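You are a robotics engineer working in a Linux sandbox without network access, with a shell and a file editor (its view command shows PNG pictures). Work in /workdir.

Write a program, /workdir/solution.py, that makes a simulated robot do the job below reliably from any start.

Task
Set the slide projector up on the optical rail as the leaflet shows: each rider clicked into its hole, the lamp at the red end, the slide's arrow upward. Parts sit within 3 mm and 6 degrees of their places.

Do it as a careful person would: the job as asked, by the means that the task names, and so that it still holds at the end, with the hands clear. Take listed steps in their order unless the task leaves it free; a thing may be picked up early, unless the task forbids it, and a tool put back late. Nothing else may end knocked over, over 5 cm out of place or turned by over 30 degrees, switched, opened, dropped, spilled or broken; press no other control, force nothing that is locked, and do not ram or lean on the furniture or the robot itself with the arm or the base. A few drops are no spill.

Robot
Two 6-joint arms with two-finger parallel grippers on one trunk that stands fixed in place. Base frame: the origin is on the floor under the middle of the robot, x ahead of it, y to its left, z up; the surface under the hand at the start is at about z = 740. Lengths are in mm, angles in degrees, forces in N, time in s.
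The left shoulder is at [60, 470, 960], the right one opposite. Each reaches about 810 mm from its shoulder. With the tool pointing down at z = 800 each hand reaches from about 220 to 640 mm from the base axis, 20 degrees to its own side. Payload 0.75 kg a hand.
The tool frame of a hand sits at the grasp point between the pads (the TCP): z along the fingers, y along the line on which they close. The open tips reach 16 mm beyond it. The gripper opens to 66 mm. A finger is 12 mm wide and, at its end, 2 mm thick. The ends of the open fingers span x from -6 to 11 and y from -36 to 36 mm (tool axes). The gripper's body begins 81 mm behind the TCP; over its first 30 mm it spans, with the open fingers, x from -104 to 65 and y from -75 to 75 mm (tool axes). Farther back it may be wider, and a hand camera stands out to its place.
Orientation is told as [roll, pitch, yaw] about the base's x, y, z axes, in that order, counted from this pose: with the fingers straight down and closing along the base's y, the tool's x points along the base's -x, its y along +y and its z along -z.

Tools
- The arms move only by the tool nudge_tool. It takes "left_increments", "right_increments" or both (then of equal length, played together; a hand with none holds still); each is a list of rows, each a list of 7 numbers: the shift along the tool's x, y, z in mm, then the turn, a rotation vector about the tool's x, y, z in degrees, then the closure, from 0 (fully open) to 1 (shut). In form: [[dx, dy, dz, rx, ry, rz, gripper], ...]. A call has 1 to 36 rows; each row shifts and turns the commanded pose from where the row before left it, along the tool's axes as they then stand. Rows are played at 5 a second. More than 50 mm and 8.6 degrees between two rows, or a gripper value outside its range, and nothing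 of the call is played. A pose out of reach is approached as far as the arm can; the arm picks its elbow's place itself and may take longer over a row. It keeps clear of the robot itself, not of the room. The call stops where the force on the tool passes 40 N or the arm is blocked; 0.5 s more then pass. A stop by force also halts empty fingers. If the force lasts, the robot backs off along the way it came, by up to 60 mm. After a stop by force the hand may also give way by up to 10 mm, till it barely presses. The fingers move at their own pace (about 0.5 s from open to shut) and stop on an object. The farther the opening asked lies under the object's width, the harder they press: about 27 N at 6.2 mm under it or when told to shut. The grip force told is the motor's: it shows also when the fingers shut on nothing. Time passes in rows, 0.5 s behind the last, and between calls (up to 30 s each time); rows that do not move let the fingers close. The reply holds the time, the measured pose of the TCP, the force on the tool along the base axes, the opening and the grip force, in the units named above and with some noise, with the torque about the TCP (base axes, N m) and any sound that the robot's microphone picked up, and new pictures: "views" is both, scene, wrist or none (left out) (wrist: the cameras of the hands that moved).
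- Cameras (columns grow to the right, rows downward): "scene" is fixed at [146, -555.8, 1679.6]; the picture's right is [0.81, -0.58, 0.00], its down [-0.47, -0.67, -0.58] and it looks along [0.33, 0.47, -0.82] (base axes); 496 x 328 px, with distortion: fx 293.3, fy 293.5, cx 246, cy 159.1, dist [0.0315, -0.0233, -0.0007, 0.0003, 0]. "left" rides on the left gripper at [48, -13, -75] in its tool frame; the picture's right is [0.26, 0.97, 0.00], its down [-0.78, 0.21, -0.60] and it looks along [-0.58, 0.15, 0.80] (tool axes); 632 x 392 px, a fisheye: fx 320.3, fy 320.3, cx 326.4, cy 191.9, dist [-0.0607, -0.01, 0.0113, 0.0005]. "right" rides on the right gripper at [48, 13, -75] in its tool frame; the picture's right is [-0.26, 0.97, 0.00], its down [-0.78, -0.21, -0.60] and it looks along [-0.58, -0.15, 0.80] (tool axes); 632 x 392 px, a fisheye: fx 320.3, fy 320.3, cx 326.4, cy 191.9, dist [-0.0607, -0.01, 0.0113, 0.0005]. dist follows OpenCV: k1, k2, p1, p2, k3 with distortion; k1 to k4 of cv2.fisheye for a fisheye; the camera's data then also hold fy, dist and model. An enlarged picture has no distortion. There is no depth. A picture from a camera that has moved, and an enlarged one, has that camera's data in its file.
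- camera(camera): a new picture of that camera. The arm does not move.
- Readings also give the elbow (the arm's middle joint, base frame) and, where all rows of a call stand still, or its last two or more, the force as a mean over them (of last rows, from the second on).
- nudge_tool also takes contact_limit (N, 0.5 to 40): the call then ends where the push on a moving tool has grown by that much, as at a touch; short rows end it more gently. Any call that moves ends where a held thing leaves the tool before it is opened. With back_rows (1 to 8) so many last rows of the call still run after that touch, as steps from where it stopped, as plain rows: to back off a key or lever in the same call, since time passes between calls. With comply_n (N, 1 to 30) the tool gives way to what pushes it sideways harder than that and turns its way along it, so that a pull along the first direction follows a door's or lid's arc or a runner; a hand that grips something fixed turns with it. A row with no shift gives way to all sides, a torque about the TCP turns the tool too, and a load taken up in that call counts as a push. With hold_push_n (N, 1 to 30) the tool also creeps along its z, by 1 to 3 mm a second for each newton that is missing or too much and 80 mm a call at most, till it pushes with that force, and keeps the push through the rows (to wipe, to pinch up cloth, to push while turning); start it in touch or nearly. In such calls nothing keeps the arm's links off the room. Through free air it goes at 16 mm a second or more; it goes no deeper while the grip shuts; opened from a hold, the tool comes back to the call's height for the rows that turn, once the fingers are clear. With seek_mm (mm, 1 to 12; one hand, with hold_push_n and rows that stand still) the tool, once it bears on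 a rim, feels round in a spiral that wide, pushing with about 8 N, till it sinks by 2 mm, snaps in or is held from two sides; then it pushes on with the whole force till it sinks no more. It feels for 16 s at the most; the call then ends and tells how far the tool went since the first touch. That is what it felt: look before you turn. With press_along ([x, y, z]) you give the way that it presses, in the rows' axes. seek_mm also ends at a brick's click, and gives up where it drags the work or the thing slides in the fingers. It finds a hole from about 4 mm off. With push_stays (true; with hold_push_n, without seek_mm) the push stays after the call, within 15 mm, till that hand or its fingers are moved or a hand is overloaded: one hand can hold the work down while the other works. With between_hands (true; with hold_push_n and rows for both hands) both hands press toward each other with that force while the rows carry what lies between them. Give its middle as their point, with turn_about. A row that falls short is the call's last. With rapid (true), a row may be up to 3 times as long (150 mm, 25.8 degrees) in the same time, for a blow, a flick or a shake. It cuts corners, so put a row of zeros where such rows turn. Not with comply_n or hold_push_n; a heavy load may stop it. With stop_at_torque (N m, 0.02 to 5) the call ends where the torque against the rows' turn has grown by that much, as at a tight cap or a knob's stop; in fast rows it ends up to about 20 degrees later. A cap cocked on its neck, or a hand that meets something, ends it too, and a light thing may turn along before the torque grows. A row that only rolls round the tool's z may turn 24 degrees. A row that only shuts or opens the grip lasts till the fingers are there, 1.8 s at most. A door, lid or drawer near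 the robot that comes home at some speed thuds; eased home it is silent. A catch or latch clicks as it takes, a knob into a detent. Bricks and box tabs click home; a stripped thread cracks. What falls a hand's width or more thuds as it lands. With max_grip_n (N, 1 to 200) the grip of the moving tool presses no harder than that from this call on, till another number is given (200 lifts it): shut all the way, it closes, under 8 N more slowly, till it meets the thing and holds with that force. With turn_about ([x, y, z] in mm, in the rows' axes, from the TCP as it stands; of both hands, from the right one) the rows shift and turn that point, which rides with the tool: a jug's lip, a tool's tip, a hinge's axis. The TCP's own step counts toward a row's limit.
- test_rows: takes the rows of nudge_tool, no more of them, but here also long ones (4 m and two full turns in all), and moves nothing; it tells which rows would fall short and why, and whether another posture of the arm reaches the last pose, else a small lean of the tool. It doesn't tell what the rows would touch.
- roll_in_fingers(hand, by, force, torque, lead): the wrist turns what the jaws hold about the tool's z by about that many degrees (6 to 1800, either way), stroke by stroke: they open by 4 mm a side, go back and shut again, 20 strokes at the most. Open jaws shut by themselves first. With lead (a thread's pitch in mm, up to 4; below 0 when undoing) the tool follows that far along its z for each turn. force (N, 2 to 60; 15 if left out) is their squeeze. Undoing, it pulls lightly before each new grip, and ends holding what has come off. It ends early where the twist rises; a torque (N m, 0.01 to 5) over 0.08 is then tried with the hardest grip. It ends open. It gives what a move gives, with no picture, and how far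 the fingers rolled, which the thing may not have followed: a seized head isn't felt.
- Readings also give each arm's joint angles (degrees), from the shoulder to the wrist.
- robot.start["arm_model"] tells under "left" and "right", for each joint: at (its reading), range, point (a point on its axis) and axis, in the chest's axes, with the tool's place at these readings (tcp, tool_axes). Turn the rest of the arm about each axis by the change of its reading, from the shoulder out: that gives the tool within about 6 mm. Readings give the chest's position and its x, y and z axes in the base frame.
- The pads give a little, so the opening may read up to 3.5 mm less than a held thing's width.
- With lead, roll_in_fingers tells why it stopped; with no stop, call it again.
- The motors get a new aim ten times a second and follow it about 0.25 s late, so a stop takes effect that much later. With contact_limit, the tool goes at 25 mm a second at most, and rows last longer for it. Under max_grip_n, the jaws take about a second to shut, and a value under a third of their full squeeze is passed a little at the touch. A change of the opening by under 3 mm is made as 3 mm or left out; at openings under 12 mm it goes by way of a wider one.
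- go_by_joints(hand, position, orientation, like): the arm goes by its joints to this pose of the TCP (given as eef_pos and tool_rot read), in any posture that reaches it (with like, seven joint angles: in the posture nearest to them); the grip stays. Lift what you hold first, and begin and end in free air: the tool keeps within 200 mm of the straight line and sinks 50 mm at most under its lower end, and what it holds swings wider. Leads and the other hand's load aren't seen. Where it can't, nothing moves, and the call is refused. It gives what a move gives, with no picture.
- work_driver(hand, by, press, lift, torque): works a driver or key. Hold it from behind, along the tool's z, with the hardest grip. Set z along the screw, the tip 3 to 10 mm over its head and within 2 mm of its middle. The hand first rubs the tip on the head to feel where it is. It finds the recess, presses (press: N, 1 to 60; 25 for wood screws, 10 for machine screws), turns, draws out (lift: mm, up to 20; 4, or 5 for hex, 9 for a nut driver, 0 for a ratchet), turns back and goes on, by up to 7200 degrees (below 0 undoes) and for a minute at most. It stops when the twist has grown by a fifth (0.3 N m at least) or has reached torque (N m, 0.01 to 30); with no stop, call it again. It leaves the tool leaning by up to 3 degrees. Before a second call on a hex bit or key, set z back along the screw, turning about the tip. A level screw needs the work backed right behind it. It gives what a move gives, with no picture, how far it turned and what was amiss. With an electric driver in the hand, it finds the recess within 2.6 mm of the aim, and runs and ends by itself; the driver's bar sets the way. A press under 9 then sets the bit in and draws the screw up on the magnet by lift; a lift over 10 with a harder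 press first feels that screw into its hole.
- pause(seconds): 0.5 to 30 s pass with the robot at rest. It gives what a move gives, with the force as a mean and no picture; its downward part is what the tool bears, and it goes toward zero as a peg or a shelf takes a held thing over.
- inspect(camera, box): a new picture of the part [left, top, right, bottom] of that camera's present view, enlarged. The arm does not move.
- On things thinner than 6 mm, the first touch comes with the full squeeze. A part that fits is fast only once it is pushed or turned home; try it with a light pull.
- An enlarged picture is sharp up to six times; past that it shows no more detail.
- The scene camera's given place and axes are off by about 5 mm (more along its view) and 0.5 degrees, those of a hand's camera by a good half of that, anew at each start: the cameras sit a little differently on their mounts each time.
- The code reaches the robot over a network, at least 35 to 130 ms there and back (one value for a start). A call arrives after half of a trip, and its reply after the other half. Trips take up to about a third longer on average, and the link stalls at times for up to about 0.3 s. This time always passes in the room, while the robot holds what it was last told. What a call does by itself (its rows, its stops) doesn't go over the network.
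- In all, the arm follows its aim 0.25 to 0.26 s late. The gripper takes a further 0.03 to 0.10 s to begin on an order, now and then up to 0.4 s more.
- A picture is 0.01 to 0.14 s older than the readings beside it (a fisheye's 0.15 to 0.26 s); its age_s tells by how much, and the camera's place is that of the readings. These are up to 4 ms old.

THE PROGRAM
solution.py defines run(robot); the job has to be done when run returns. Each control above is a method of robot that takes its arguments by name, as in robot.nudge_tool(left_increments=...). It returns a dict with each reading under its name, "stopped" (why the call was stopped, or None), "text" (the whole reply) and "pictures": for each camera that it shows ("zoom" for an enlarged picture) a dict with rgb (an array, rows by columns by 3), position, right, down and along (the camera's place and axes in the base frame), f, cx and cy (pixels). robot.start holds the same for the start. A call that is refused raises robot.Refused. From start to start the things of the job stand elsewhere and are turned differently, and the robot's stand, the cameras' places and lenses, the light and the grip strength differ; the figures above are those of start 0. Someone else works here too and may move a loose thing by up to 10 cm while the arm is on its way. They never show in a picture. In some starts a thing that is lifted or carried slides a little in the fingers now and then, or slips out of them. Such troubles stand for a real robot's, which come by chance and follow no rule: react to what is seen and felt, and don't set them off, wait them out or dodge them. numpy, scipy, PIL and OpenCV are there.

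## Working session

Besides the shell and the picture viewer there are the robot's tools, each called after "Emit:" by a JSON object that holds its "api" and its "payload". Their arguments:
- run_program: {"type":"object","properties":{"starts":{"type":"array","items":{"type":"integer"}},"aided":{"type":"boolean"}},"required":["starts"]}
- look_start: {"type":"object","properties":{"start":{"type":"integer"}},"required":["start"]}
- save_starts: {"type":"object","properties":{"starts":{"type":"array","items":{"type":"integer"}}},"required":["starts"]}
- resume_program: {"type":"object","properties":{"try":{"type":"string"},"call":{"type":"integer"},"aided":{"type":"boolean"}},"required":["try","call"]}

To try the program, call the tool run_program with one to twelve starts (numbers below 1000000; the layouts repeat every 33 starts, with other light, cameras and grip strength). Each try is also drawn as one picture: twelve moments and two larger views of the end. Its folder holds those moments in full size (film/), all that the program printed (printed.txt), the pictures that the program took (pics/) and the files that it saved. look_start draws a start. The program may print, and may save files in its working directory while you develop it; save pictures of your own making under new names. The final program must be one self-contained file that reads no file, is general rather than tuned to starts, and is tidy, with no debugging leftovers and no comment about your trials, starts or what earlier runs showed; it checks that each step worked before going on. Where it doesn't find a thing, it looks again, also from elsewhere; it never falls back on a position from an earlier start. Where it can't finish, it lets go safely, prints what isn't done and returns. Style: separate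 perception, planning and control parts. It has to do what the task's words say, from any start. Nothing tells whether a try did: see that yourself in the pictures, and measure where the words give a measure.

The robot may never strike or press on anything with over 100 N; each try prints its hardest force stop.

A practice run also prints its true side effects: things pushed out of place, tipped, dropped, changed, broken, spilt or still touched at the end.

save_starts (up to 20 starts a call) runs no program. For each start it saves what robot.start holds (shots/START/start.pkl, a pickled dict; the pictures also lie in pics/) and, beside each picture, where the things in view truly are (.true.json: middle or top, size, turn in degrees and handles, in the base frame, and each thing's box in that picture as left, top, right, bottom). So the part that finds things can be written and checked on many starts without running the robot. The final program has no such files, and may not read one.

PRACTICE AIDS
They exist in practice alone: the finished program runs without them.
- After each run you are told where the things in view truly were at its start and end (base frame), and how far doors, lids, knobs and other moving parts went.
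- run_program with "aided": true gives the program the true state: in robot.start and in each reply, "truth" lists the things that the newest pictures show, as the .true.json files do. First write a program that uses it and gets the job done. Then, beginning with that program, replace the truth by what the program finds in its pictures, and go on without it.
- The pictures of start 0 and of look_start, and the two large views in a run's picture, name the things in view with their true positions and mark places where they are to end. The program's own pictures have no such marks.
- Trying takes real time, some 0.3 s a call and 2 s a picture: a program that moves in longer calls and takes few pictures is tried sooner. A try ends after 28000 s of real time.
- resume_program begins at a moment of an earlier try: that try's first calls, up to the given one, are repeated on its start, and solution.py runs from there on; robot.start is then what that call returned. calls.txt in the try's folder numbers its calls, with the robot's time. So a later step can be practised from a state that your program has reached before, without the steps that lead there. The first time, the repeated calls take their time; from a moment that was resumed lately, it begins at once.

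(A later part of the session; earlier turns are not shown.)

Emit:
{"api": "run_program", "payload": {"starts": [136,146,147,148,149,150,151,152,153,154,156,188]}}

```text
start 136: the program ran to its end; ended at 868 s after 664 calls; force stops 0; side effects: none; picture: runs/027_start136/film.png
truly, at the start (base frame, mm): optical rail middle [428.0, -72.0, 757.0], turned 12.0 degrees; green lamp house middle [536.0, 461.0, 767.0], turned -13.0 degrees; black mount holder middle [553.0, 217.0, 787.0], turned -90.0 degrees; black mount holder middle [553.0, 292.0, 787.0], turned -90.0 degrees; black mount holder middle [585.0, -323.0, 787.0], turned -93.0 degrees; white screen middle [563.0, -477.0, 805.0], turned -93.0 degrees; yellow filter middle [553.0, 372.0, 774.0], turned -90.0 degrees; blue condenser lens middle [388.0, -469.0, 774.0], turned -93.0 degrees; orange arrow slide middle [392.0, -389.0, 774.0], turned -93.0 degrees; grey rider middle [301.0, 157.0, 763.0], turned 112.0 degrees; grey rider middle [401.0, 175.0, 768.0], turned 115.0 degrees; grey rider middle [306.0, 271.0, 768.0], turned -54.0 degrees; grey rider middle [335.0, -334.0, 768.0], turned 39.0 degrees; grey rider middle [460.0, -277.0, 768.0], turned 57.0 degrees; left optics parts board middle [453.0, 292.0, 753.0], turned -90.0 degrees
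truly, at the end (base frame, mm): optical rail middle [353.0, -98.0, 757.0], turned -90.0 degrees; green lamp house middle [352.0, 37.0, 826.0], turned -91.0 degrees; black mount holder middle [353.0, -80.0, 818.0], turned -90.0 degrees; black mount holder middle [353.0, -28.0, 818.0], turned -90.0 degrees; black mount holder middle [354.0, -143.0, 818.0], turned -90.0 degrees; white screen middle [354.0, -242.0, 836.0], turned -90.0 degrees; yellow filter middle [352.0, 17.0, 848.0], turned -91.0 degrees; blue condenser lens middle [353.0, -28.0, 847.0], turned -90.0 degrees; orange arrow slide middle [354.0, -79.0, 847.0], turned -90.0 degrees; red projection lens middle [354.0, -142.0, 847.0], turned -90.0 degrees; grey rider middle [353.0, -80.0, 781.0], turned 91.0 degrees; grey rider middle [352.0, 37.0, 781.0], turned 90.0 degrees; grey rider middle [353.0, -28.0, 781.0], turned -90.0 degrees; grey rider middle [354.0, -241.0, 781.0], turned 89.0 degrees; grey rider middle [353.0, -143.0, 781.0], turned 90.0 degrees; right optics parts board middle [480.0, -394.0, 753.0], turned -93.0 degrees
The projector is set up.
troubles 0 calls 664

start 146: the program ran to its end; ended at 864 s after 660 calls; force stops 0; side effects: none; picture: runs/027_start146/film.png
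truly, at the start (base frame, mm): optical rail middle [416.0, -43.0, 757.0], turned 139.0 degrees; green lamp house middle [507.0, 575.0, 767.0], turned 113.0 degrees; black mount holder middle [549.0, 229.0, 787.0], turned -89.0 degrees; black mount holder middle [548.0, 304.0, 787.0], turned -89.0 degrees; black mount holder middle [553.0, -277.0, 787.0], turned -90.0 degrees; white screen middle [538.0, -432.0, 805.0], turned -90.0 degrees; yellow filter middle [547.0, 384.0, 774.0], turned -89.0 degrees; blue condenser lens middle [363.0, -432.0, 774.0], turned -90.0 degrees; orange arrow slide middle [363.0, -352.0, 774.0], turned -90.0 degrees; red projection lens middle [513.0, -352.0, 774.0], turned -90.0 degrees; grey rider middle [321.0, 188.0, 768.0], turned 33.0 degrees; grey rider middle [466.0, 187.0, 765.0], turned 1.0 degrees; grey rider middle [293.0, 310.0, 765.0], turned -95.0 degrees; grey rider middle [314.0, -281.0, 768.0], turned -169.0 degrees; grey rider middle [469.0, -240.0, 768.0], turned -95.0 degrees; left optics parts board middle [448.0, 303.0, 753.0], turned -89.0 degrees
truly, at the end (base frame, mm): optical rail middle [359.0, -71.0, 757.0], turned -90.0 degrees; green lamp house middle [358.0, 63.0, 826.0], turned -90.0 degrees; black mount holder middle [358.0, -53.0, 818.0], turned -90.0 degrees; black mount holder middle [358.0, -1.0, 818.0], turned -90.0 degrees; black mount holder middle [359.0, -116.0, 818.0], turned -89.0 degrees; white screen middle [360.0, -214.0, 836.0], turned -89.0 degrees; yellow filter middle [358.0, 43.0, 847.0], turned -90.0 degrees; blue condenser lens middle [359.0, 0.0, 847.0], turned -90.0 degrees; orange arrow slide middle [358.0, -53.0, 847.0], turned -90.0 degrees; red projection lens middle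 [359.0, -116.0, 847.0], turned -89.0 degrees; grey rider middle [358.0, 64.0, 781.0], turned 91.0 degrees; grey rider middle [358.0, -1.0, 781.0], turned 90.0 degrees; grey rider middle [359.0, -53.0, 781.0], turned -90.0 degrees; grey rider middle [360.0, -214.0, 781.0], turned -90.0 degrees; grey rider middle [359.0, -116.0, 781.0], turned -89.0 degrees; right optics parts board middle [453.0, -352.0, 753.0], turned -90.0 degrees
The projector is set up.
troubles 0 calls 660

start 147: the program ran to its end; ended at 853 s after 673 calls; force stops 0; side effects: none; picture: runs/027_start147/film.png
truly, at the start (base frame, mm): optical rail middle [534.0, 7.0, 757.0], turned -171.0 degrees; green lamp house middle [508.0, 471.0, 795.0], turned -82.0 degrees; black mount holder middle [636.0, 305.0, 787.0], turned -93.0 degrees; black mount holder middle [640.0, 380.0, 787.0], turned -93.0 degrees; black mount holder middle [693.0, -264.0, 787.0], turned -92.0 degrees; white screen middle [673.0, -418.0, 805.0], turned -92.0 degrees; yellow filter middle [644.0, 460.0, 774.0], turned -93.0 degrees; blue condenser lens middle [498.0, -413.0, 774.0], turned -92.0 degrees; orange arrow slide middle [501.0, -333.0, 774.0], turned -92.0 degrees; red projection lens middle [651.0, -337.0, 774.0], turned -92.0 degrees; grey rider middle [394.0, 176.0, 759.0], turned 81.0 degrees; grey rider middle [471.0, 320.0, 768.0], turned -171.0 degrees; grey rider middle [373.0, 366.0, 763.0], turned 80.0 degrees; grey rider middle [484.0, -202.0, 763.0], turned 36.0 degrees; grey rider middle [613.0, -266.0, 768.0], turned 31.0 degrees; left optics parts board middle [540.0, 385.0, 753.0], turned -93.0 degrees
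truly, at the end (base frame, mm): optical rail middle [428.0, -49.0, 757.0], turned -89.0 degrees; green lamp house middle [424.0, 86.0, 826.0], turned -88.0 degrees; black mount holder middle [426.0, -31.0, 818.0], turned -88.0 degrees; black mount holder middle [425.0, 21.0, 818.0], turned -89.0 degrees; black mount holder middle [428.0, -94.0, 818.0], turned -89.0 degrees; white screen middle [431.0, -192.0, 836.0], turned -88.0 degrees; yellow filter middle [425.0, 66.0, 847.0], turned -88.0 degrees; blue condenser lens middle [425.0, 21.0, 847.0], turned -89.0 degrees; orange arrow slide middle [426.0, -31.0, 847.0], turned -88.0 degrees; red projection lens middle [428.0, -94.0, 847.0], turned -89.0 degrees; grey rider middle [424.0, 86.0, 781.0], turned 92.0 degrees; grey rider middle [426.0, 21.0, 781.0], turned -88.0 degrees; grey rider middle [427.0, -31.0, 781.0], turned -88.0 degrees; grey rider middle [428.0, -94.0, 781.0], turned 91.0 degrees; grey rider middle [431.0, -192.0, 781.0], turned 92.0 degrees; left optics parts board middle [530.0, 386.0, 753.0], turned -93.0 degrees
The projector is set up.
troubles 0 calls 673

start 148: the program ran to its end; ended at 856 s after 653 calls; force stops 0; side effects: none; picture: runs/027_start148/film.png
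truly, at the start (base frame, mm): optical rail middle [500.0, 24.0, 757.0], turned -91.0 degrees; green lamp house middle [571.0, 502.0, 767.0], turned 180.0 degrees; black mount holder middle [603.0, 267.0, 787.0], turned -90.0 degrees; black mount holder middle [603.0, 342.0, 787.0], turned -90.0 degrees; black mount holder middle [595.0, -271.0, 787.0], turned -88.0 degrees; white screen middle [586.0, -427.0, 805.0], turned -88.0 degrees; yellow filter middle [603.0, 422.0, 774.0], turned -90.0 degrees; blue condenser lens middle [411.0, -434.0, 774.0], turned -88.0 degrees; orange arrow slide middle [408.0, -354.0, 774.0], turned -88.0 degrees; red projection lens middle [558.0, -348.0, 774.0], turned -88.0 degrees; grey rider middle [364.0, 139.0, 759.0], turned -131.0 degrees; grey rider middle [468.0, 236.0, 768.0], turned 134.0 degrees; grey rider middle [377.0, 302.0, 768.0], turned -11.0 degrees; grey rider middle [321.0, -336.0, 763.0], turned -67.0 degrees; grey rider middle [428.0, -303.0, 768.0], turned 90.0 degrees; left optics parts board middle [503.0, 342.0, 753.0], turned -90.0 degrees
truly, at the end (base frame, mm): optical rail middle [394.0, -59.0, 757.0], turned -90.0 degrees; green lamp house middle [395.0, 75.0, 826.0], turned -90.0 degrees; black mount holder middle [394.0, -41.0, 818.0], turned -91.0 degrees; black mount holder middle [394.0, 11.0, 818.0], turned -92.0 degrees; black mount holder middle [393.0, -105.0, 818.0], turned -90.0 degrees; white screen middle [392.0, -201.0, 836.0], turned -90.0 degrees; yellow filter middle [395.0, 55.0, 847.0], turned -91.0 degrees; blue condenser lens middle [395.0, 11.0, 847.0], turned -92.0 degrees; orange arrow slide middle [393.0, -42.0, 847.0], turned -91.0 degrees; red projection lens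 middle [393.0, -105.0, 847.0], turned -90.0 degrees; grey rider middle [395.0, 76.0, 781.0], turned -90.0 degrees; grey rider middle [394.0, 11.0, 781.0], turned 90.0 degrees; grey rider middle [394.0, -41.0, 781.0], turned -91.0 degrees; grey rider middle [393.0, -202.0, 781.0], turned -90.0 degrees; grey rider middle [394.0, -104.0, 781.0], turned 89.0 degrees; right optics parts board middle [500.0, -350.0, 753.0], turned -88.0 degrees
The projector is set up.
troubles 0 calls 653

start 149: the program ran to its end; ended at 980 s after 745 calls; force stops 0; side effects: none; picture: runs/027_start149/film.png
truly, at the start (base frame, mm): optical rail middle [428.0, -33.0, 757.0], turned -89.0 degrees; green lamp house middle [335.0, 391.0, 776.0], turned -84.0 degrees; black mount holder middle [553.0, 263.0, 787.0], turned -91.0 degrees; black mount holder middle [555.0, 338.0, 787.0], turned -91.0 degrees; black mount holder middle [546.0, -278.0, 787.0], turned -90.0 degrees; white screen middle [532.0, -433.0, 805.0], turned -90.0 degrees; yellow filter middle [556.0, 418.0, 774.0], turned -91.0 degrees; blue condenser lens middle [357.0, -434.0, 774.0], turned -90.0 degrees; orange arrow slide middle [357.0, -354.0, 774.0], turned -90.0 degrees; red projection lens middle [507.0, -353.0, 774.0], turned -90.0 degrees; grey rider middle [300.0, 202.0, 763.0], turned -55.0 degrees; grey rider middle [381.0, 177.0, 756.0], turned -114.0 degrees; grey rider middle [356.0, 304.0, 768.0], turned 166.0 degrees; grey rider middle [328.0, -145.0, 759.0], turned 17.0 degrees; grey rider middle [456.0, -283.0, 768.0], turned -24.0 degrees; left optics parts board middle [455.0, 340.0, 753.0], turned -91.0 degrees
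truly, at the end (base frame, mm): optical rail middle [353.0, -65.0, 757.0], turned -91.0 degrees; green lamp house middle [355.0, 69.0, 826.0], turned -90.0 degrees; black mount holder middle [353.0, -48.0, 818.0], turned -90.0 degrees; black mount holder middle [354.0, 4.0, 818.0], turned -91.0 degrees; black mount holder middle [353.0, -110.0, 818.0], turned -90.0 degrees; white screen middle [352.0, -208.0, 836.0], turned -90.0 degrees; yellow filter middle [355.0, 49.0, 847.0], turned -90.0 degrees; blue condenser lens middle [355.0, 5.0, 847.0], turned -91.0 degrees; orange arrow slide middle [354.0, -48.0, 847.0], turned -91.0 degrees; red projection lens middle [354.0, -109.0, 847.0], turned -90.0 degrees; grey rider middle [354.0, 4.0, 781.0], turned -91.0 degrees; grey rider middle [354.0, -48.0, 781.0], turned -90.0 degrees; grey rider middle [355.0, 70.0, 781.0], turned 90.0 degrees; grey rider middle [353.0, -110.0, 781.0], turned -90.0 degrees; grey rider middle [352.0, -208.0, 781.0], turned -91.0 degrees; right optics parts board middle [448.0, -353.0, 753.0], turned -90.0 degrees
Trying again: the left arm fell short of its aim: stopped in row 7 (left hand): the held thing left the tool; the commanded pose is now the measured one.
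Trying again: the fingers did not close right on the lamp.
The projector is set up.
troubles 2 calls 745

start 150: the program ran to its end; ended at 874 s after 660 calls; force stops 0; side effects: none; picture: runs/027_start150/film.png
truly, at the start (base frame, mm): optical rail middle [427.0, -57.0, 757.0], turned 146.0 degrees; green lamp house middle [436.0, 543.0, 767.0], turned 79.0 degrees; black mount holder middle [537.0, 201.0, 787.0], turned -92.0 degrees; black mount holder middle [539.0, 276.0, 787.0], turned -92.0 degrees; black mount holder middle [559.0, -313.0, 787.0], turned -91.0 degrees; white screen middle [541.0, -467.0, 805.0], turned -91.0 degrees; yellow filter middle [541.0, 356.0, 774.0], turned -92.0 degrees; blue condenser lens middle [366.0, -464.0, 774.0], turned -91.0 degrees; orange arrow slide middle [367.0, -384.0, 774.0], turned -91.0 degrees; red projection lens middle [517.0, -387.0, 774.0], turned -91.0 degrees; grey rider middle [355.0, 158.0, 765.0], turned 16.0 degrees; grey rider middle [462.0, 214.0, 768.0], turned -105.0 degrees; grey rider middle [339.0, 295.0, 768.0], turned 40.0 degrees; grey rider middle [346.0, -279.0, 768.0], turned 99.0 degrees; grey rider middle [450.0, -301.0, 768.0], turned -136.0 degrees; left optics parts board middle [439.0, 279.0, 753.0], turned -92.0 degrees
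truly, at the end (base frame, mm): optical rail middle [360.0, -79.0, 757.0], turned -93.0 degrees; green lamp house middle [366.0, 54.0, 826.0], turned -92.0 degrees; black mount holder middle [363.0, -10.0, 818.0], turned -93.0 degrees; black mount holder middle [361.0, -62.0, 818.0], turned -92.0 degrees; black mount holder middle [359.0, -123.0, 819.0], turned -93.0 degrees; white screen middle [354.0, -222.0, 836.0], turned -93.0 degrees; yellow filter middle [365.0, 35.0, 847.0], turned -92.0 degrees; blue condenser lens middle [364.0, -9.0, 847.0], turned -93.0 degrees; orange arrow slide middle [361.0, -62.0, 847.0], turned -92.0 degrees; red projection lens middle [360.0, -122.0, 847.0], turned -93.0 degrees; grey rider middle [361.0, -62.0, 781.0], turned 89.0 degrees; grey rider middle [366.0, 55.0, 781.0], turned -92.0 degrees; grey rider middle [363.0, -10.0, 781.0], turned 88.0 degrees; grey rider middle [358.0, -124.0, 782.0], turned 88.0 degrees; grey rider middle [354.0, -222.0, 781.0], turned -94.0 degrees; right optics parts board middle [459.0, -385.0, 753.0], turned -91.0 degrees
Trying again: the rail is not where it was.
The projector is set up.
troubles 1 calls 660

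start 151: the program ran to its end; ended at 907 s after 664 calls; force stops 0; side effects: none; picture: runs/027_start151/film.png
truly, at the start (base frame, mm): optical rail middle [413.0, -39.0, 757.0], turned 84.0 degrees; green lamp house middle [440.0, 553.0, 767.0], turned -42.0 degrees; black mount holder middle [553.0, 217.0, 787.0], turned -90.0 degrees; black mount holder middle [553.0, 292.0, 787.0], turned -90.0 degrees; black mount holder middle [553.0, -277.0, 787.0], turned -90.0 degrees; white screen middle [538.0, -432.0, 805.0], turned -90.0 degrees; yellow filter middle [553.0, 372.0, 774.0], turned -90.0 degrees; blue condenser lens middle [363.0, -432.0, 774.0], turned -90.0 degrees; orange arrow slide middle [363.0, -352.0, 774.0], turned -90.0 degrees; red projection lens middle [513.0, -352.0, 774.0], turned -90.0 degrees; grey rider middle [319.0, 175.0, 768.0], turned 103.0 degrees; grey rider middle [390.0, 169.0, 765.0], turned -175.0 degrees; grey rider middle [364.0, 287.0, 768.0], turned 179.0 degrees; grey rider middle [274.0, -285.0, 763.0], turned 85.0 degrees; grey rider middle [472.0, -283.0, 768.0], turned 96.0 degrees; left optics parts board middle [453.0, 292.0, 753.0], turned -90.0 degrees
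truly, at the end (base frame, mm): optical rail middle [353.0, -77.0, 757.0], turned -90.0 degrees; green lamp house middle [353.0, 57.0, 826.0], turned -90.0 degrees; black mount holder middle [352.0, -60.0, 818.0], turned -90.0 degrees; black mount holder middle [353.0, -8.0, 818.0], turned -90.0 degrees; black mount holder middle [352.0, -122.0, 818.0], turned -90.0 degrees; white screen middle [352.0, -221.0, 837.0], turned -91.0 degrees; yellow filter middle [352.0, 37.0, 847.0], turned -90.0 degrees; blue condenser lens middle [353.0, -7.0, 847.0], turned -90.0 degrees; orange arrow slide middle [351.0, -60.0, 847.0], turned -90.0 degrees; red projection lens middle [352.0, -121.0, 847.0], turned -90.0 degrees; grey rider middle [353.0, 57.0, 781.0], turned 90.0 degrees; grey rider middle [353.0, -60.0, 781.0], turned -90.0 degrees; grey rider middle [353.0, -8.0, 781.0], turned 90.0 degrees; grey rider middle [352.0, -122.0, 781.0], turned 91.0 degrees; grey rider middle [352.0, -221.0, 782.0], turned 89.0 degrees; right optics parts board middle [453.0, -352.0, 753.0], turned -90.0 degrees
The projector is set up.
troubles 0 calls 664

start 152: the program ran to its end; ended at 847 s after 623 calls; force stops 0; side effects: none; picture: runs/027_start152/film.png
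truly, at the start (base frame, mm): optical rail middle [500.0, 14.0, 757.0], turned -80.0 degrees; green lamp house middle [636.0, 526.0, 767.0], turned 56.0 degrees; black mount holder middle [594.0, 282.0, 787.0], turned -86.0 degrees; black mount holder middle [589.0, 357.0, 787.0], turned -86.0 degrees; black mount holder middle [622.0, -255.0, 787.0], turned -83.0 degrees; white screen middle [625.0, -411.0, 805.0], turned -83.0 degrees; yellow filter middle [583.0, 437.0, 774.0], turned -86.0 degrees; blue condenser lens middle [451.0, -431.0, 774.0], turned -83.0 degrees; orange arrow slide middle [442.0, -352.0, 774.0], turned -83.0 degrees; red projection lens middle [591.0, -334.0, 774.0], turned -83.0 degrees; grey rider middle [353.0, 148.0, 759.0], turned -32.0 degrees; grey rider middle [426.0, 279.0, 768.0], turned -89.0 degrees; grey rider middle [370.0, 326.0, 768.0], turned -86.0 degrees; grey rider middle [407.0, -318.0, 768.0], turned 82.0 degrees; left optics parts board middle [489.0, 350.0, 753.0], turned -86.0 degrees; right optics parts board middle [531.0, -341.0, 753.0], turned -83.0 degrees
truly, at the end (base frame, mm): optical rail middle [396.0, -68.0, 757.0], turned -91.0 degrees; green lamp house middle [397.0, 65.0, 826.0], turned -92.0 degrees; black mount holder middle [396.0, -51.0, 818.0], turned -91.0 degrees; black mount holder middle [396.0, 1.0, 818.0], turned -91.0 degrees; black mount holder middle [395.0, -114.0, 818.0], turned -91.0 degrees; white screen middle [394.0, -212.0, 836.0], turned -91.0 degrees; yellow filter middle [396.0, 46.0, 847.0], turned -92.0 degrees; blue condenser lens middle [397.0, 2.0, 847.0], turned -91.0 degrees; orange arrow slide middle [396.0, -51.0, 847.0], turned -91.0 degrees; red projection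 lens middle [395.0, -113.0, 847.0], turned -91.0 degrees; grey rider middle [396.0, -51.0, 781.0], turned -91.0 degrees; grey rider middle [397.0, 66.0, 781.0], turned -91.0 degrees; grey rider middle [396.0, 1.0, 781.0], turned -91.0 degrees; grey rider middle [394.0, -212.0, 781.0], turned 88.0 degrees; grey rider middle [395.0, -114.0, 781.0], turned 89.0 degrees; left optics parts board middle [490.0, 350.0, 753.0], turned -86.0 degrees
The projector is set up.
troubles 0 calls 623

start 153: the program ran to its end; ended at 965 s after 721 calls; force stops 0; side effects: none; picture: runs/027_start153/film.png
truly, at the start (base frame, mm): optical rail middle [525.0, 11.0, 757.0], turned 13.0 degrees; green lamp house middle [573.0, 248.0, 776.0], turned -68.0 degrees; black mount holder middle [643.0, 294.0, 787.0], turned -90.0 degrees; black mount holder middle [642.0, 369.0, 787.0], turned -90.0 degrees; black mount holder middle [695.0, -271.0, 787.0], turned -93.0 degrees; white screen middle [670.0, -425.0, 805.0], turned -93.0 degrees; yellow filter middle [642.0, 449.0, 774.0], turned -90.0 degrees; blue condenser lens middle [496.0, -414.0, 774.0], turned -93.0 degrees; orange arrow slide middle [500.0, -334.0, 774.0], turned -93.0 degrees; red projection lens middle [650.0, -343.0, 774.0], turned -93.0 degrees; grey rider middle [431.0, 222.0, 764.0], turned -125.0 degrees; grey rider middle [469.0, 329.0, 768.0], turned -109.0 degrees; grey rider middle [383.0, 388.0, 765.0], turned 93.0 degrees; grey rider middle [429.0, -146.0, 759.0], turned -127.0 degrees; grey rider middle [565.0, -231.0, 768.0], turned -23.0 degrees; left optics parts board middle [542.0, 369.0, 753.0], turned -90.0 degrees
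truly, at the end (base frame, mm): optical rail middle [423.0, -56.0, 757.0], turned -91.0 degrees; green lamp house middle [426.0, 77.0, 826.0], turned -92.0 degrees; black mount holder middle [423.0, -39.0, 818.0], turned -91.0 degrees; black mount holder middle [424.0, 13.0, 818.0], turned -91.0 degrees; black mount holder middle [422.0, -102.0, 818.0], turned -91.0 degrees; white screen middle [419.0, -200.0, 836.0], turned -91.0 degrees; yellow filter middle [425.0, 57.0, 847.0], turned -92.0 degrees; blue condenser lens middle [424.0, 14.0, 847.0], turned -91.0 degrees; orange arrow slide middle [423.0, -39.0, 847.0], turned -91.0 degrees; red projection lens middle [422.0, -102.0, 847.0], turned -91.0 degrees; grey rider middle [424.0, 13.0, 781.0], turned -91.0 degrees; grey rider middle [426.0, 78.0, 781.0], turned -91.0 degrees; grey rider middle [423.0, -39.0, 781.0], turned -91.0 degrees; grey rider middle [421.0, -102.0, 781.0], turned -90.0 degrees; grey rider middle [419.0, -200.0, 781.0], turned -92.0 degrees; left optics parts board middle [541.0, 369.0, 753.0], turned -90.0 degrees
The projector is set up.
troubles 0 calls 721

start 154: the program ran to its end; ended at 848 s after 644 calls; force stops 0; side effects: none; picture: runs/027_start154/film.png
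truly, at the start (base frame, mm): optical rail middle [455.0, -20.0, 757.0], turned -95.0 degrees; green lamp house middle [632.0, 567.0, 767.0], turned 77.0 degrees; black mount holder middle [553.0, 217.0, 787.0], turned -90.0 degrees; black mount holder middle [553.0, 292.0, 787.0], turned -90.0 degrees; black mount holder middle [570.0, -311.0, 787.0], turned -89.0 degrees; white screen middle [557.0, -466.0, 805.0], turned -89.0 degrees; yellow filter middle [553.0, 372.0, 774.0], turned -90.0 degrees; blue condenser lens middle [382.0, -468.0, 774.0], turned -89.0 degrees; orange arrow slide middle [381.0, -388.0, 774.0], turned -89.0 degrees; red projection lens middle [531.0, -386.0, 774.0], turned -89.0 degrees; grey rider middle [322.0, 158.0, 763.0], turned -157.0 degrees; grey rider middle [443.0, 211.0, 768.0], turned -14.0 degrees; grey rider middle [379.0, 257.0, 768.0], turned 79.0 degrees; grey rider middle [327.0, -319.0, 768.0], turned 128.0 degrees; grey rider middle [454.0, -264.0, 765.0], turned 163.0 degrees; left optics parts board middle [453.0, 292.0, 753.0], turned -90.0 degrees
truly, at the end (base frame, mm): optical rail middle [349.0, -89.0, 757.0], turned -89.0 degrees; green lamp house middle [347.0, 44.0, 826.0], turned -88.0 degrees; black mount holder middle [349.0, -72.0, 818.0], turned -89.0 degrees; black mount holder middle [349.0, -19.0, 818.0], turned -89.0 degrees; black mount holder middle [350.0, -134.0, 818.0], turned -89.0 degrees; white screen middle [352.0, -232.0, 836.0], turned -89.0 degrees; yellow filter middle [348.0, 24.0, 847.0], turned -88.0 degrees; blue condenser lens middle [349.0, -19.0, 847.0], turned -89.0 degrees; orange arrow slide middle [349.0, -72.0, 847.0], turned -89.0 degrees; red projection lens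 middle [351.0, -134.0, 847.0], turned -89.0 degrees; grey rider middle [349.0, -71.0, 781.0], turned -88.0 degrees; grey rider middle [348.0, -19.0, 781.0], turned -89.0 degrees; grey rider middle [347.0, 45.0, 781.0], turned 92.0 degrees; grey rider middle [350.0, -134.0, 781.0], turned 92.0 degrees; grey rider middle [352.0, -232.0, 781.0], turned 91.0 degrees; right optics parts board middle [475.0, -387.0, 753.0], turned -89.0 degrees
The projector is set up.
troubles 0 calls 644

start 156: the program ran to its end; ended at 866 s after 646 calls; force stops 0; side effects: none; picture: runs/027_start156/film.png
truly, at the start (base frame, mm): optical rail middle [537.0, 11.0, 757.0], turned -84.0 degrees; green lamp house middle [427.0, 460.0, 795.0], turned -111.0 degrees; black mount holder middle [591.0, 282.0, 787.0], turned -92.0 degrees; black mount holder middle [593.0, 357.0, 787.0], turned -92.0 degrees; black mount holder middle [603.0, -227.0, 787.0], turned -90.0 degrees; white screen middle [588.0, -382.0, 805.0], turned -90.0 degrees; yellow filter middle [596.0, 437.0, 774.0], turned -92.0 degrees; blue condenser lens middle [413.0, -382.0, 774.0], turned -90.0 degrees; orange arrow slide middle [413.0, -302.0, 774.0], turned -90.0 degrees; red projection lens middle [563.0, -302.0, 774.0], turned -90.0 degrees; grey rider middle [387.0, 186.0, 759.0], turned -180.0 degrees; grey rider middle [484.0, 289.0, 768.0], turned -93.0 degrees; grey rider middle [311.0, 349.0, 759.0], turned 2.0 degrees; grey rider middle [323.0, -241.0, 763.0], turned 45.0 degrees; grey rider middle [445.0, -251.0, 768.0], turned 91.0 degrees; left optics parts board middle [493.0, 360.0, 753.0], turned -92.0 degrees
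truly, at the end (base frame, mm): optical rail middle [390.0, -19.0, 757.0], turned -91.0 degrees; green lamp house middle [393.0, 115.0, 826.0], turned -92.0 degrees; black mount holder middle [392.0, 51.0, 818.0], turned -92.0 degrees; black mount holder middle [391.0, -1.0, 818.0], turned -91.0 degrees; black mount holder middle [390.0, -64.0, 818.0], turned -91.0 degrees; white screen middle [388.0, -162.0, 836.0], turned -91.0 degrees; yellow filter middle [393.0, 95.0, 847.0], turned -92.0 degrees; blue condenser lens middle [392.0, 52.0, 847.0], turned -92.0 degrees; orange arrow slide middle [392.0, 0.0, 847.0], turned -91.0 degrees; red projection lens middle [390.0, -64.0, 847.0], turned -91.0 degrees; grey rider middle [391.0, -1.0, 781.0], turned 89.0 degrees; grey rider middle [393.0, 116.0, 781.0], turned -90.0 degrees; grey rider middle [392.0, 51.0, 781.0], turned 89.0 degrees; grey rider middle [390.0, -64.0, 781.0], turned 89.0 degrees; grey rider middle [388.0, -162.0, 781.0], turned 89.0 degrees; left optics parts board middle [493.0, 360.0, 753.0], turned -92.0 degrees
The projector is set up.
troubles 0 calls 646

start 188: the program ran to its end; ended at 1526 s after 1012 calls; force stops 0; side effects: none; picture: runs/027_start188/film.png
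truly, at the start (base frame, mm): optical rail middle [539.0, 40.0, 757.0], turned -132.0 degrees; green lamp house middle [768.0, 321.0, 767.0], turned -161.0 degrees; black mount holder middle [640.0, 274.0, 787.0], turned -93.0 degrees; black mount holder middle [645.0, 349.0, 787.0], turned -93.0 degrees; black mount holder middle [653.0, -227.0, 787.0], turned -90.0 degrees; white screen middle [638.0, -382.0, 805.0], turned -90.0 degrees; yellow filter middle [650.0, 428.0, 774.0], turned -93.0 degrees; blue condenser lens middle [463.0, -382.0, 774.0], turned -90.0 degrees; orange arrow slide middle [463.0, -302.0, 774.0], turned -90.0 degrees; red projection lens middle [613.0, -302.0, 774.0], turned -90.0 degrees; grey rider middle [364.0, 346.0, 759.0], turned -6.0 degrees; grey rider middle [475.0, 278.0, 768.0], turned 61.0 degrees; grey rider middle [390.0, 439.0, 765.0], turned 112.0 degrees; grey rider middle [435.0, -156.0, 763.0], turned -108.0 degrees; grey rider middle [565.0, -219.0, 768.0], turned 39.0 degrees; left optics parts board middle [545.0, 355.0, 753.0], turned -93.0 degrees
truly, at the end (base frame, mm): optical rail middle [425.0, -13.0, 757.0], turned -88.0 degrees; green lamp house middle [421.0, 120.0, 827.0], turned -89.0 degrees; black mount holder middle [424.0, 4.0, 818.0], turned -88.0 degrees; black mount holder middle [423.0, 56.0, 818.0], turned -88.0 degrees; black mount holder middle [426.0, -58.0, 818.0], turned -89.0 degrees; white screen middle [429.0, -156.0, 837.0], turned -88.0 degrees; yellow filter middle [421.0, 100.0, 847.0], turned -89.0 degrees; blue condenser lens middle [423.0, 56.0, 847.0], turned -88.0 degrees; orange arrow slide middle [425.0, 5.0, 847.0], turned -88.0 degrees; red projection lens middle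 [426.0, -58.0, 847.0], turned -89.0 degrees; grey rider middle [423.0, 57.0, 781.0], turned -88.0 degrees; grey rider middle [421.0, 122.0, 782.0], turned 92.0 degrees; grey rider middle [425.0, 5.0, 781.0], turned -88.0 degrees; grey rider middle [426.0, -58.0, 781.0], turned -88.0 degrees; grey rider middle [429.0, -156.0, 782.0], turned 93.0 degrees; left optics parts board middle [552.0, 359.0, 753.0], turned -95.0 degrees
Trying again: the left arm fell short of its aim: stopped in row 6 (left hand): the held thing left the tool; the commanded pose is now the measured one.
Trying again: the right arm fell short of its aim: stopped in row 1 (right hand): the held thing left the tool; the commanded pose is now the measured one.
Trying again: the left arm fell short of its aim: stopped in row 3 (left hand): the held thing left the tool; the commanded pose is now the measured one.
Trying again: the left arm fell short of its aim: out of reach.
Trying again: the yellow filter does not sit in the fingers as it should.
Trying again: the lamp is not where it was.
Trying again: the right arm fell short of its aim: out of reach.
Not done: yellow filter at station 1
troubles 7 calls 1012
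```

```bash
cd /workdir
for r in 136 146 147 148 149 150 151 152 153 154 156 188; do echo "$r: $(grep -E 'SEATED rider' runs/027_start$r/dbg.txt | sed -E 's/.*station ([0-9]) gap ([-0-9.]+) ?(c?).*/\1:\2\3/' | tr '\n' ' ') snaps $(grep -c 'heard: snap' runs/027_start$r/dbg.txt) presses $(grep -c '] press' runs/027_start$r/dbg.txt) miss $(grep -c 'offer MISS' runs/027_start$r/dbg.txt) leans $(grep -c LEANS runs/027_start$r/dbg.txt) $(grep heard runs/027_start$r/dbg.txt | grep -v snap | sed -E 's/^\[ *([0-9]+).*\] +/\1 /' | tr '\n' ' ')"; done
```

```text
136: 1:0.8c 2:-0.0c 3:0.3c 4:0.3c 5:-0.7c  snaps 5 presses 0 miss 2 leans 0 
146: 1:0.7c 2:0.8c 3:-0.4c 4:0.1c 5:0.1c  snaps 5 presses 0 miss 1 leans 0 
147: 1:0.3c 2:-0.1c 3:-0.1c 4:0.4c 5:-0.2c  snaps 5 presses 0 miss 0 leans 0 
148: 1:0.9c 2:-0.7c 3:-0.1c 4:-0.2c 5:1.1c  snaps 5 presses 0 miss 2 leans 0 
149: 1:0.9c 2:-0.6c 3:-0.1c 4:-0.2c 5:0.3c  snaps 5 presses 2 miss 0 leans 0 
150: 1:0.6c 2:1.6c 3:-0.0c 4:0.2c 5:-0.6c  snaps 5 presses 2 miss 0 leans 0 
151: 1:1.7c 2:3.5c 3:0.2c 4:-0.4c 5:0.1c  snaps 5 presses 2 miss 0 leans 0 
152: 1:0.4c 2:-0.1c 3:0.3c 4:0.1c 5:-0.1c  snaps 5 presses 0 miss 1 leans 0 
153: 1:0.4c 2:0.1c 3:-0.2c 4:-0.6c 5:-0.3c  snaps 5 presses 0 miss 0 leans 0 
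154: 1:0.9c 2:0.0c 3:-0.0c 4:-0.7c 5:0.3c  snaps 5 presses 0 miss 0 leans 0 
156: 1:0.5c 2:-0.1c 3:-0.7c 4:0.2c 5:0.0c  snaps 5 presses 0 miss 0 leans 0 
188: 1:0.9c 2:-0.9c 3:-0.8c 4:0.4c 5:1.1c  snaps 5 presses 0 miss 1 leans 0 
```

```bash
cd /workdir && ls runs | tail -15 && wc -l src/*.py
```

```text
026_start143
026_start145
026_start155
027_start136
027_start146
027_start147
027_start148
027_start149
027_start150
027_start151
027_start152
027_start153
027_start154
027_start156
027_start188
   106 src/00_head.py
    71 src/05_kin.py
   117 src/10_shape.py
    92 src/12_kit.py
    39 src/15_gripper.py
   229 src/20_picture.py
   125 src/25_eye.py
   133 src/30_ground.py
   138 src/35_find.py
   168 src/40_scene.py
   227 src/50_plan.py
    92 src/55_haul.py
   168 src/60_arm.py
   196 src/70_scout.py
   312 src/80_hand.py
   192 src/90_job.py
  2405 total
```

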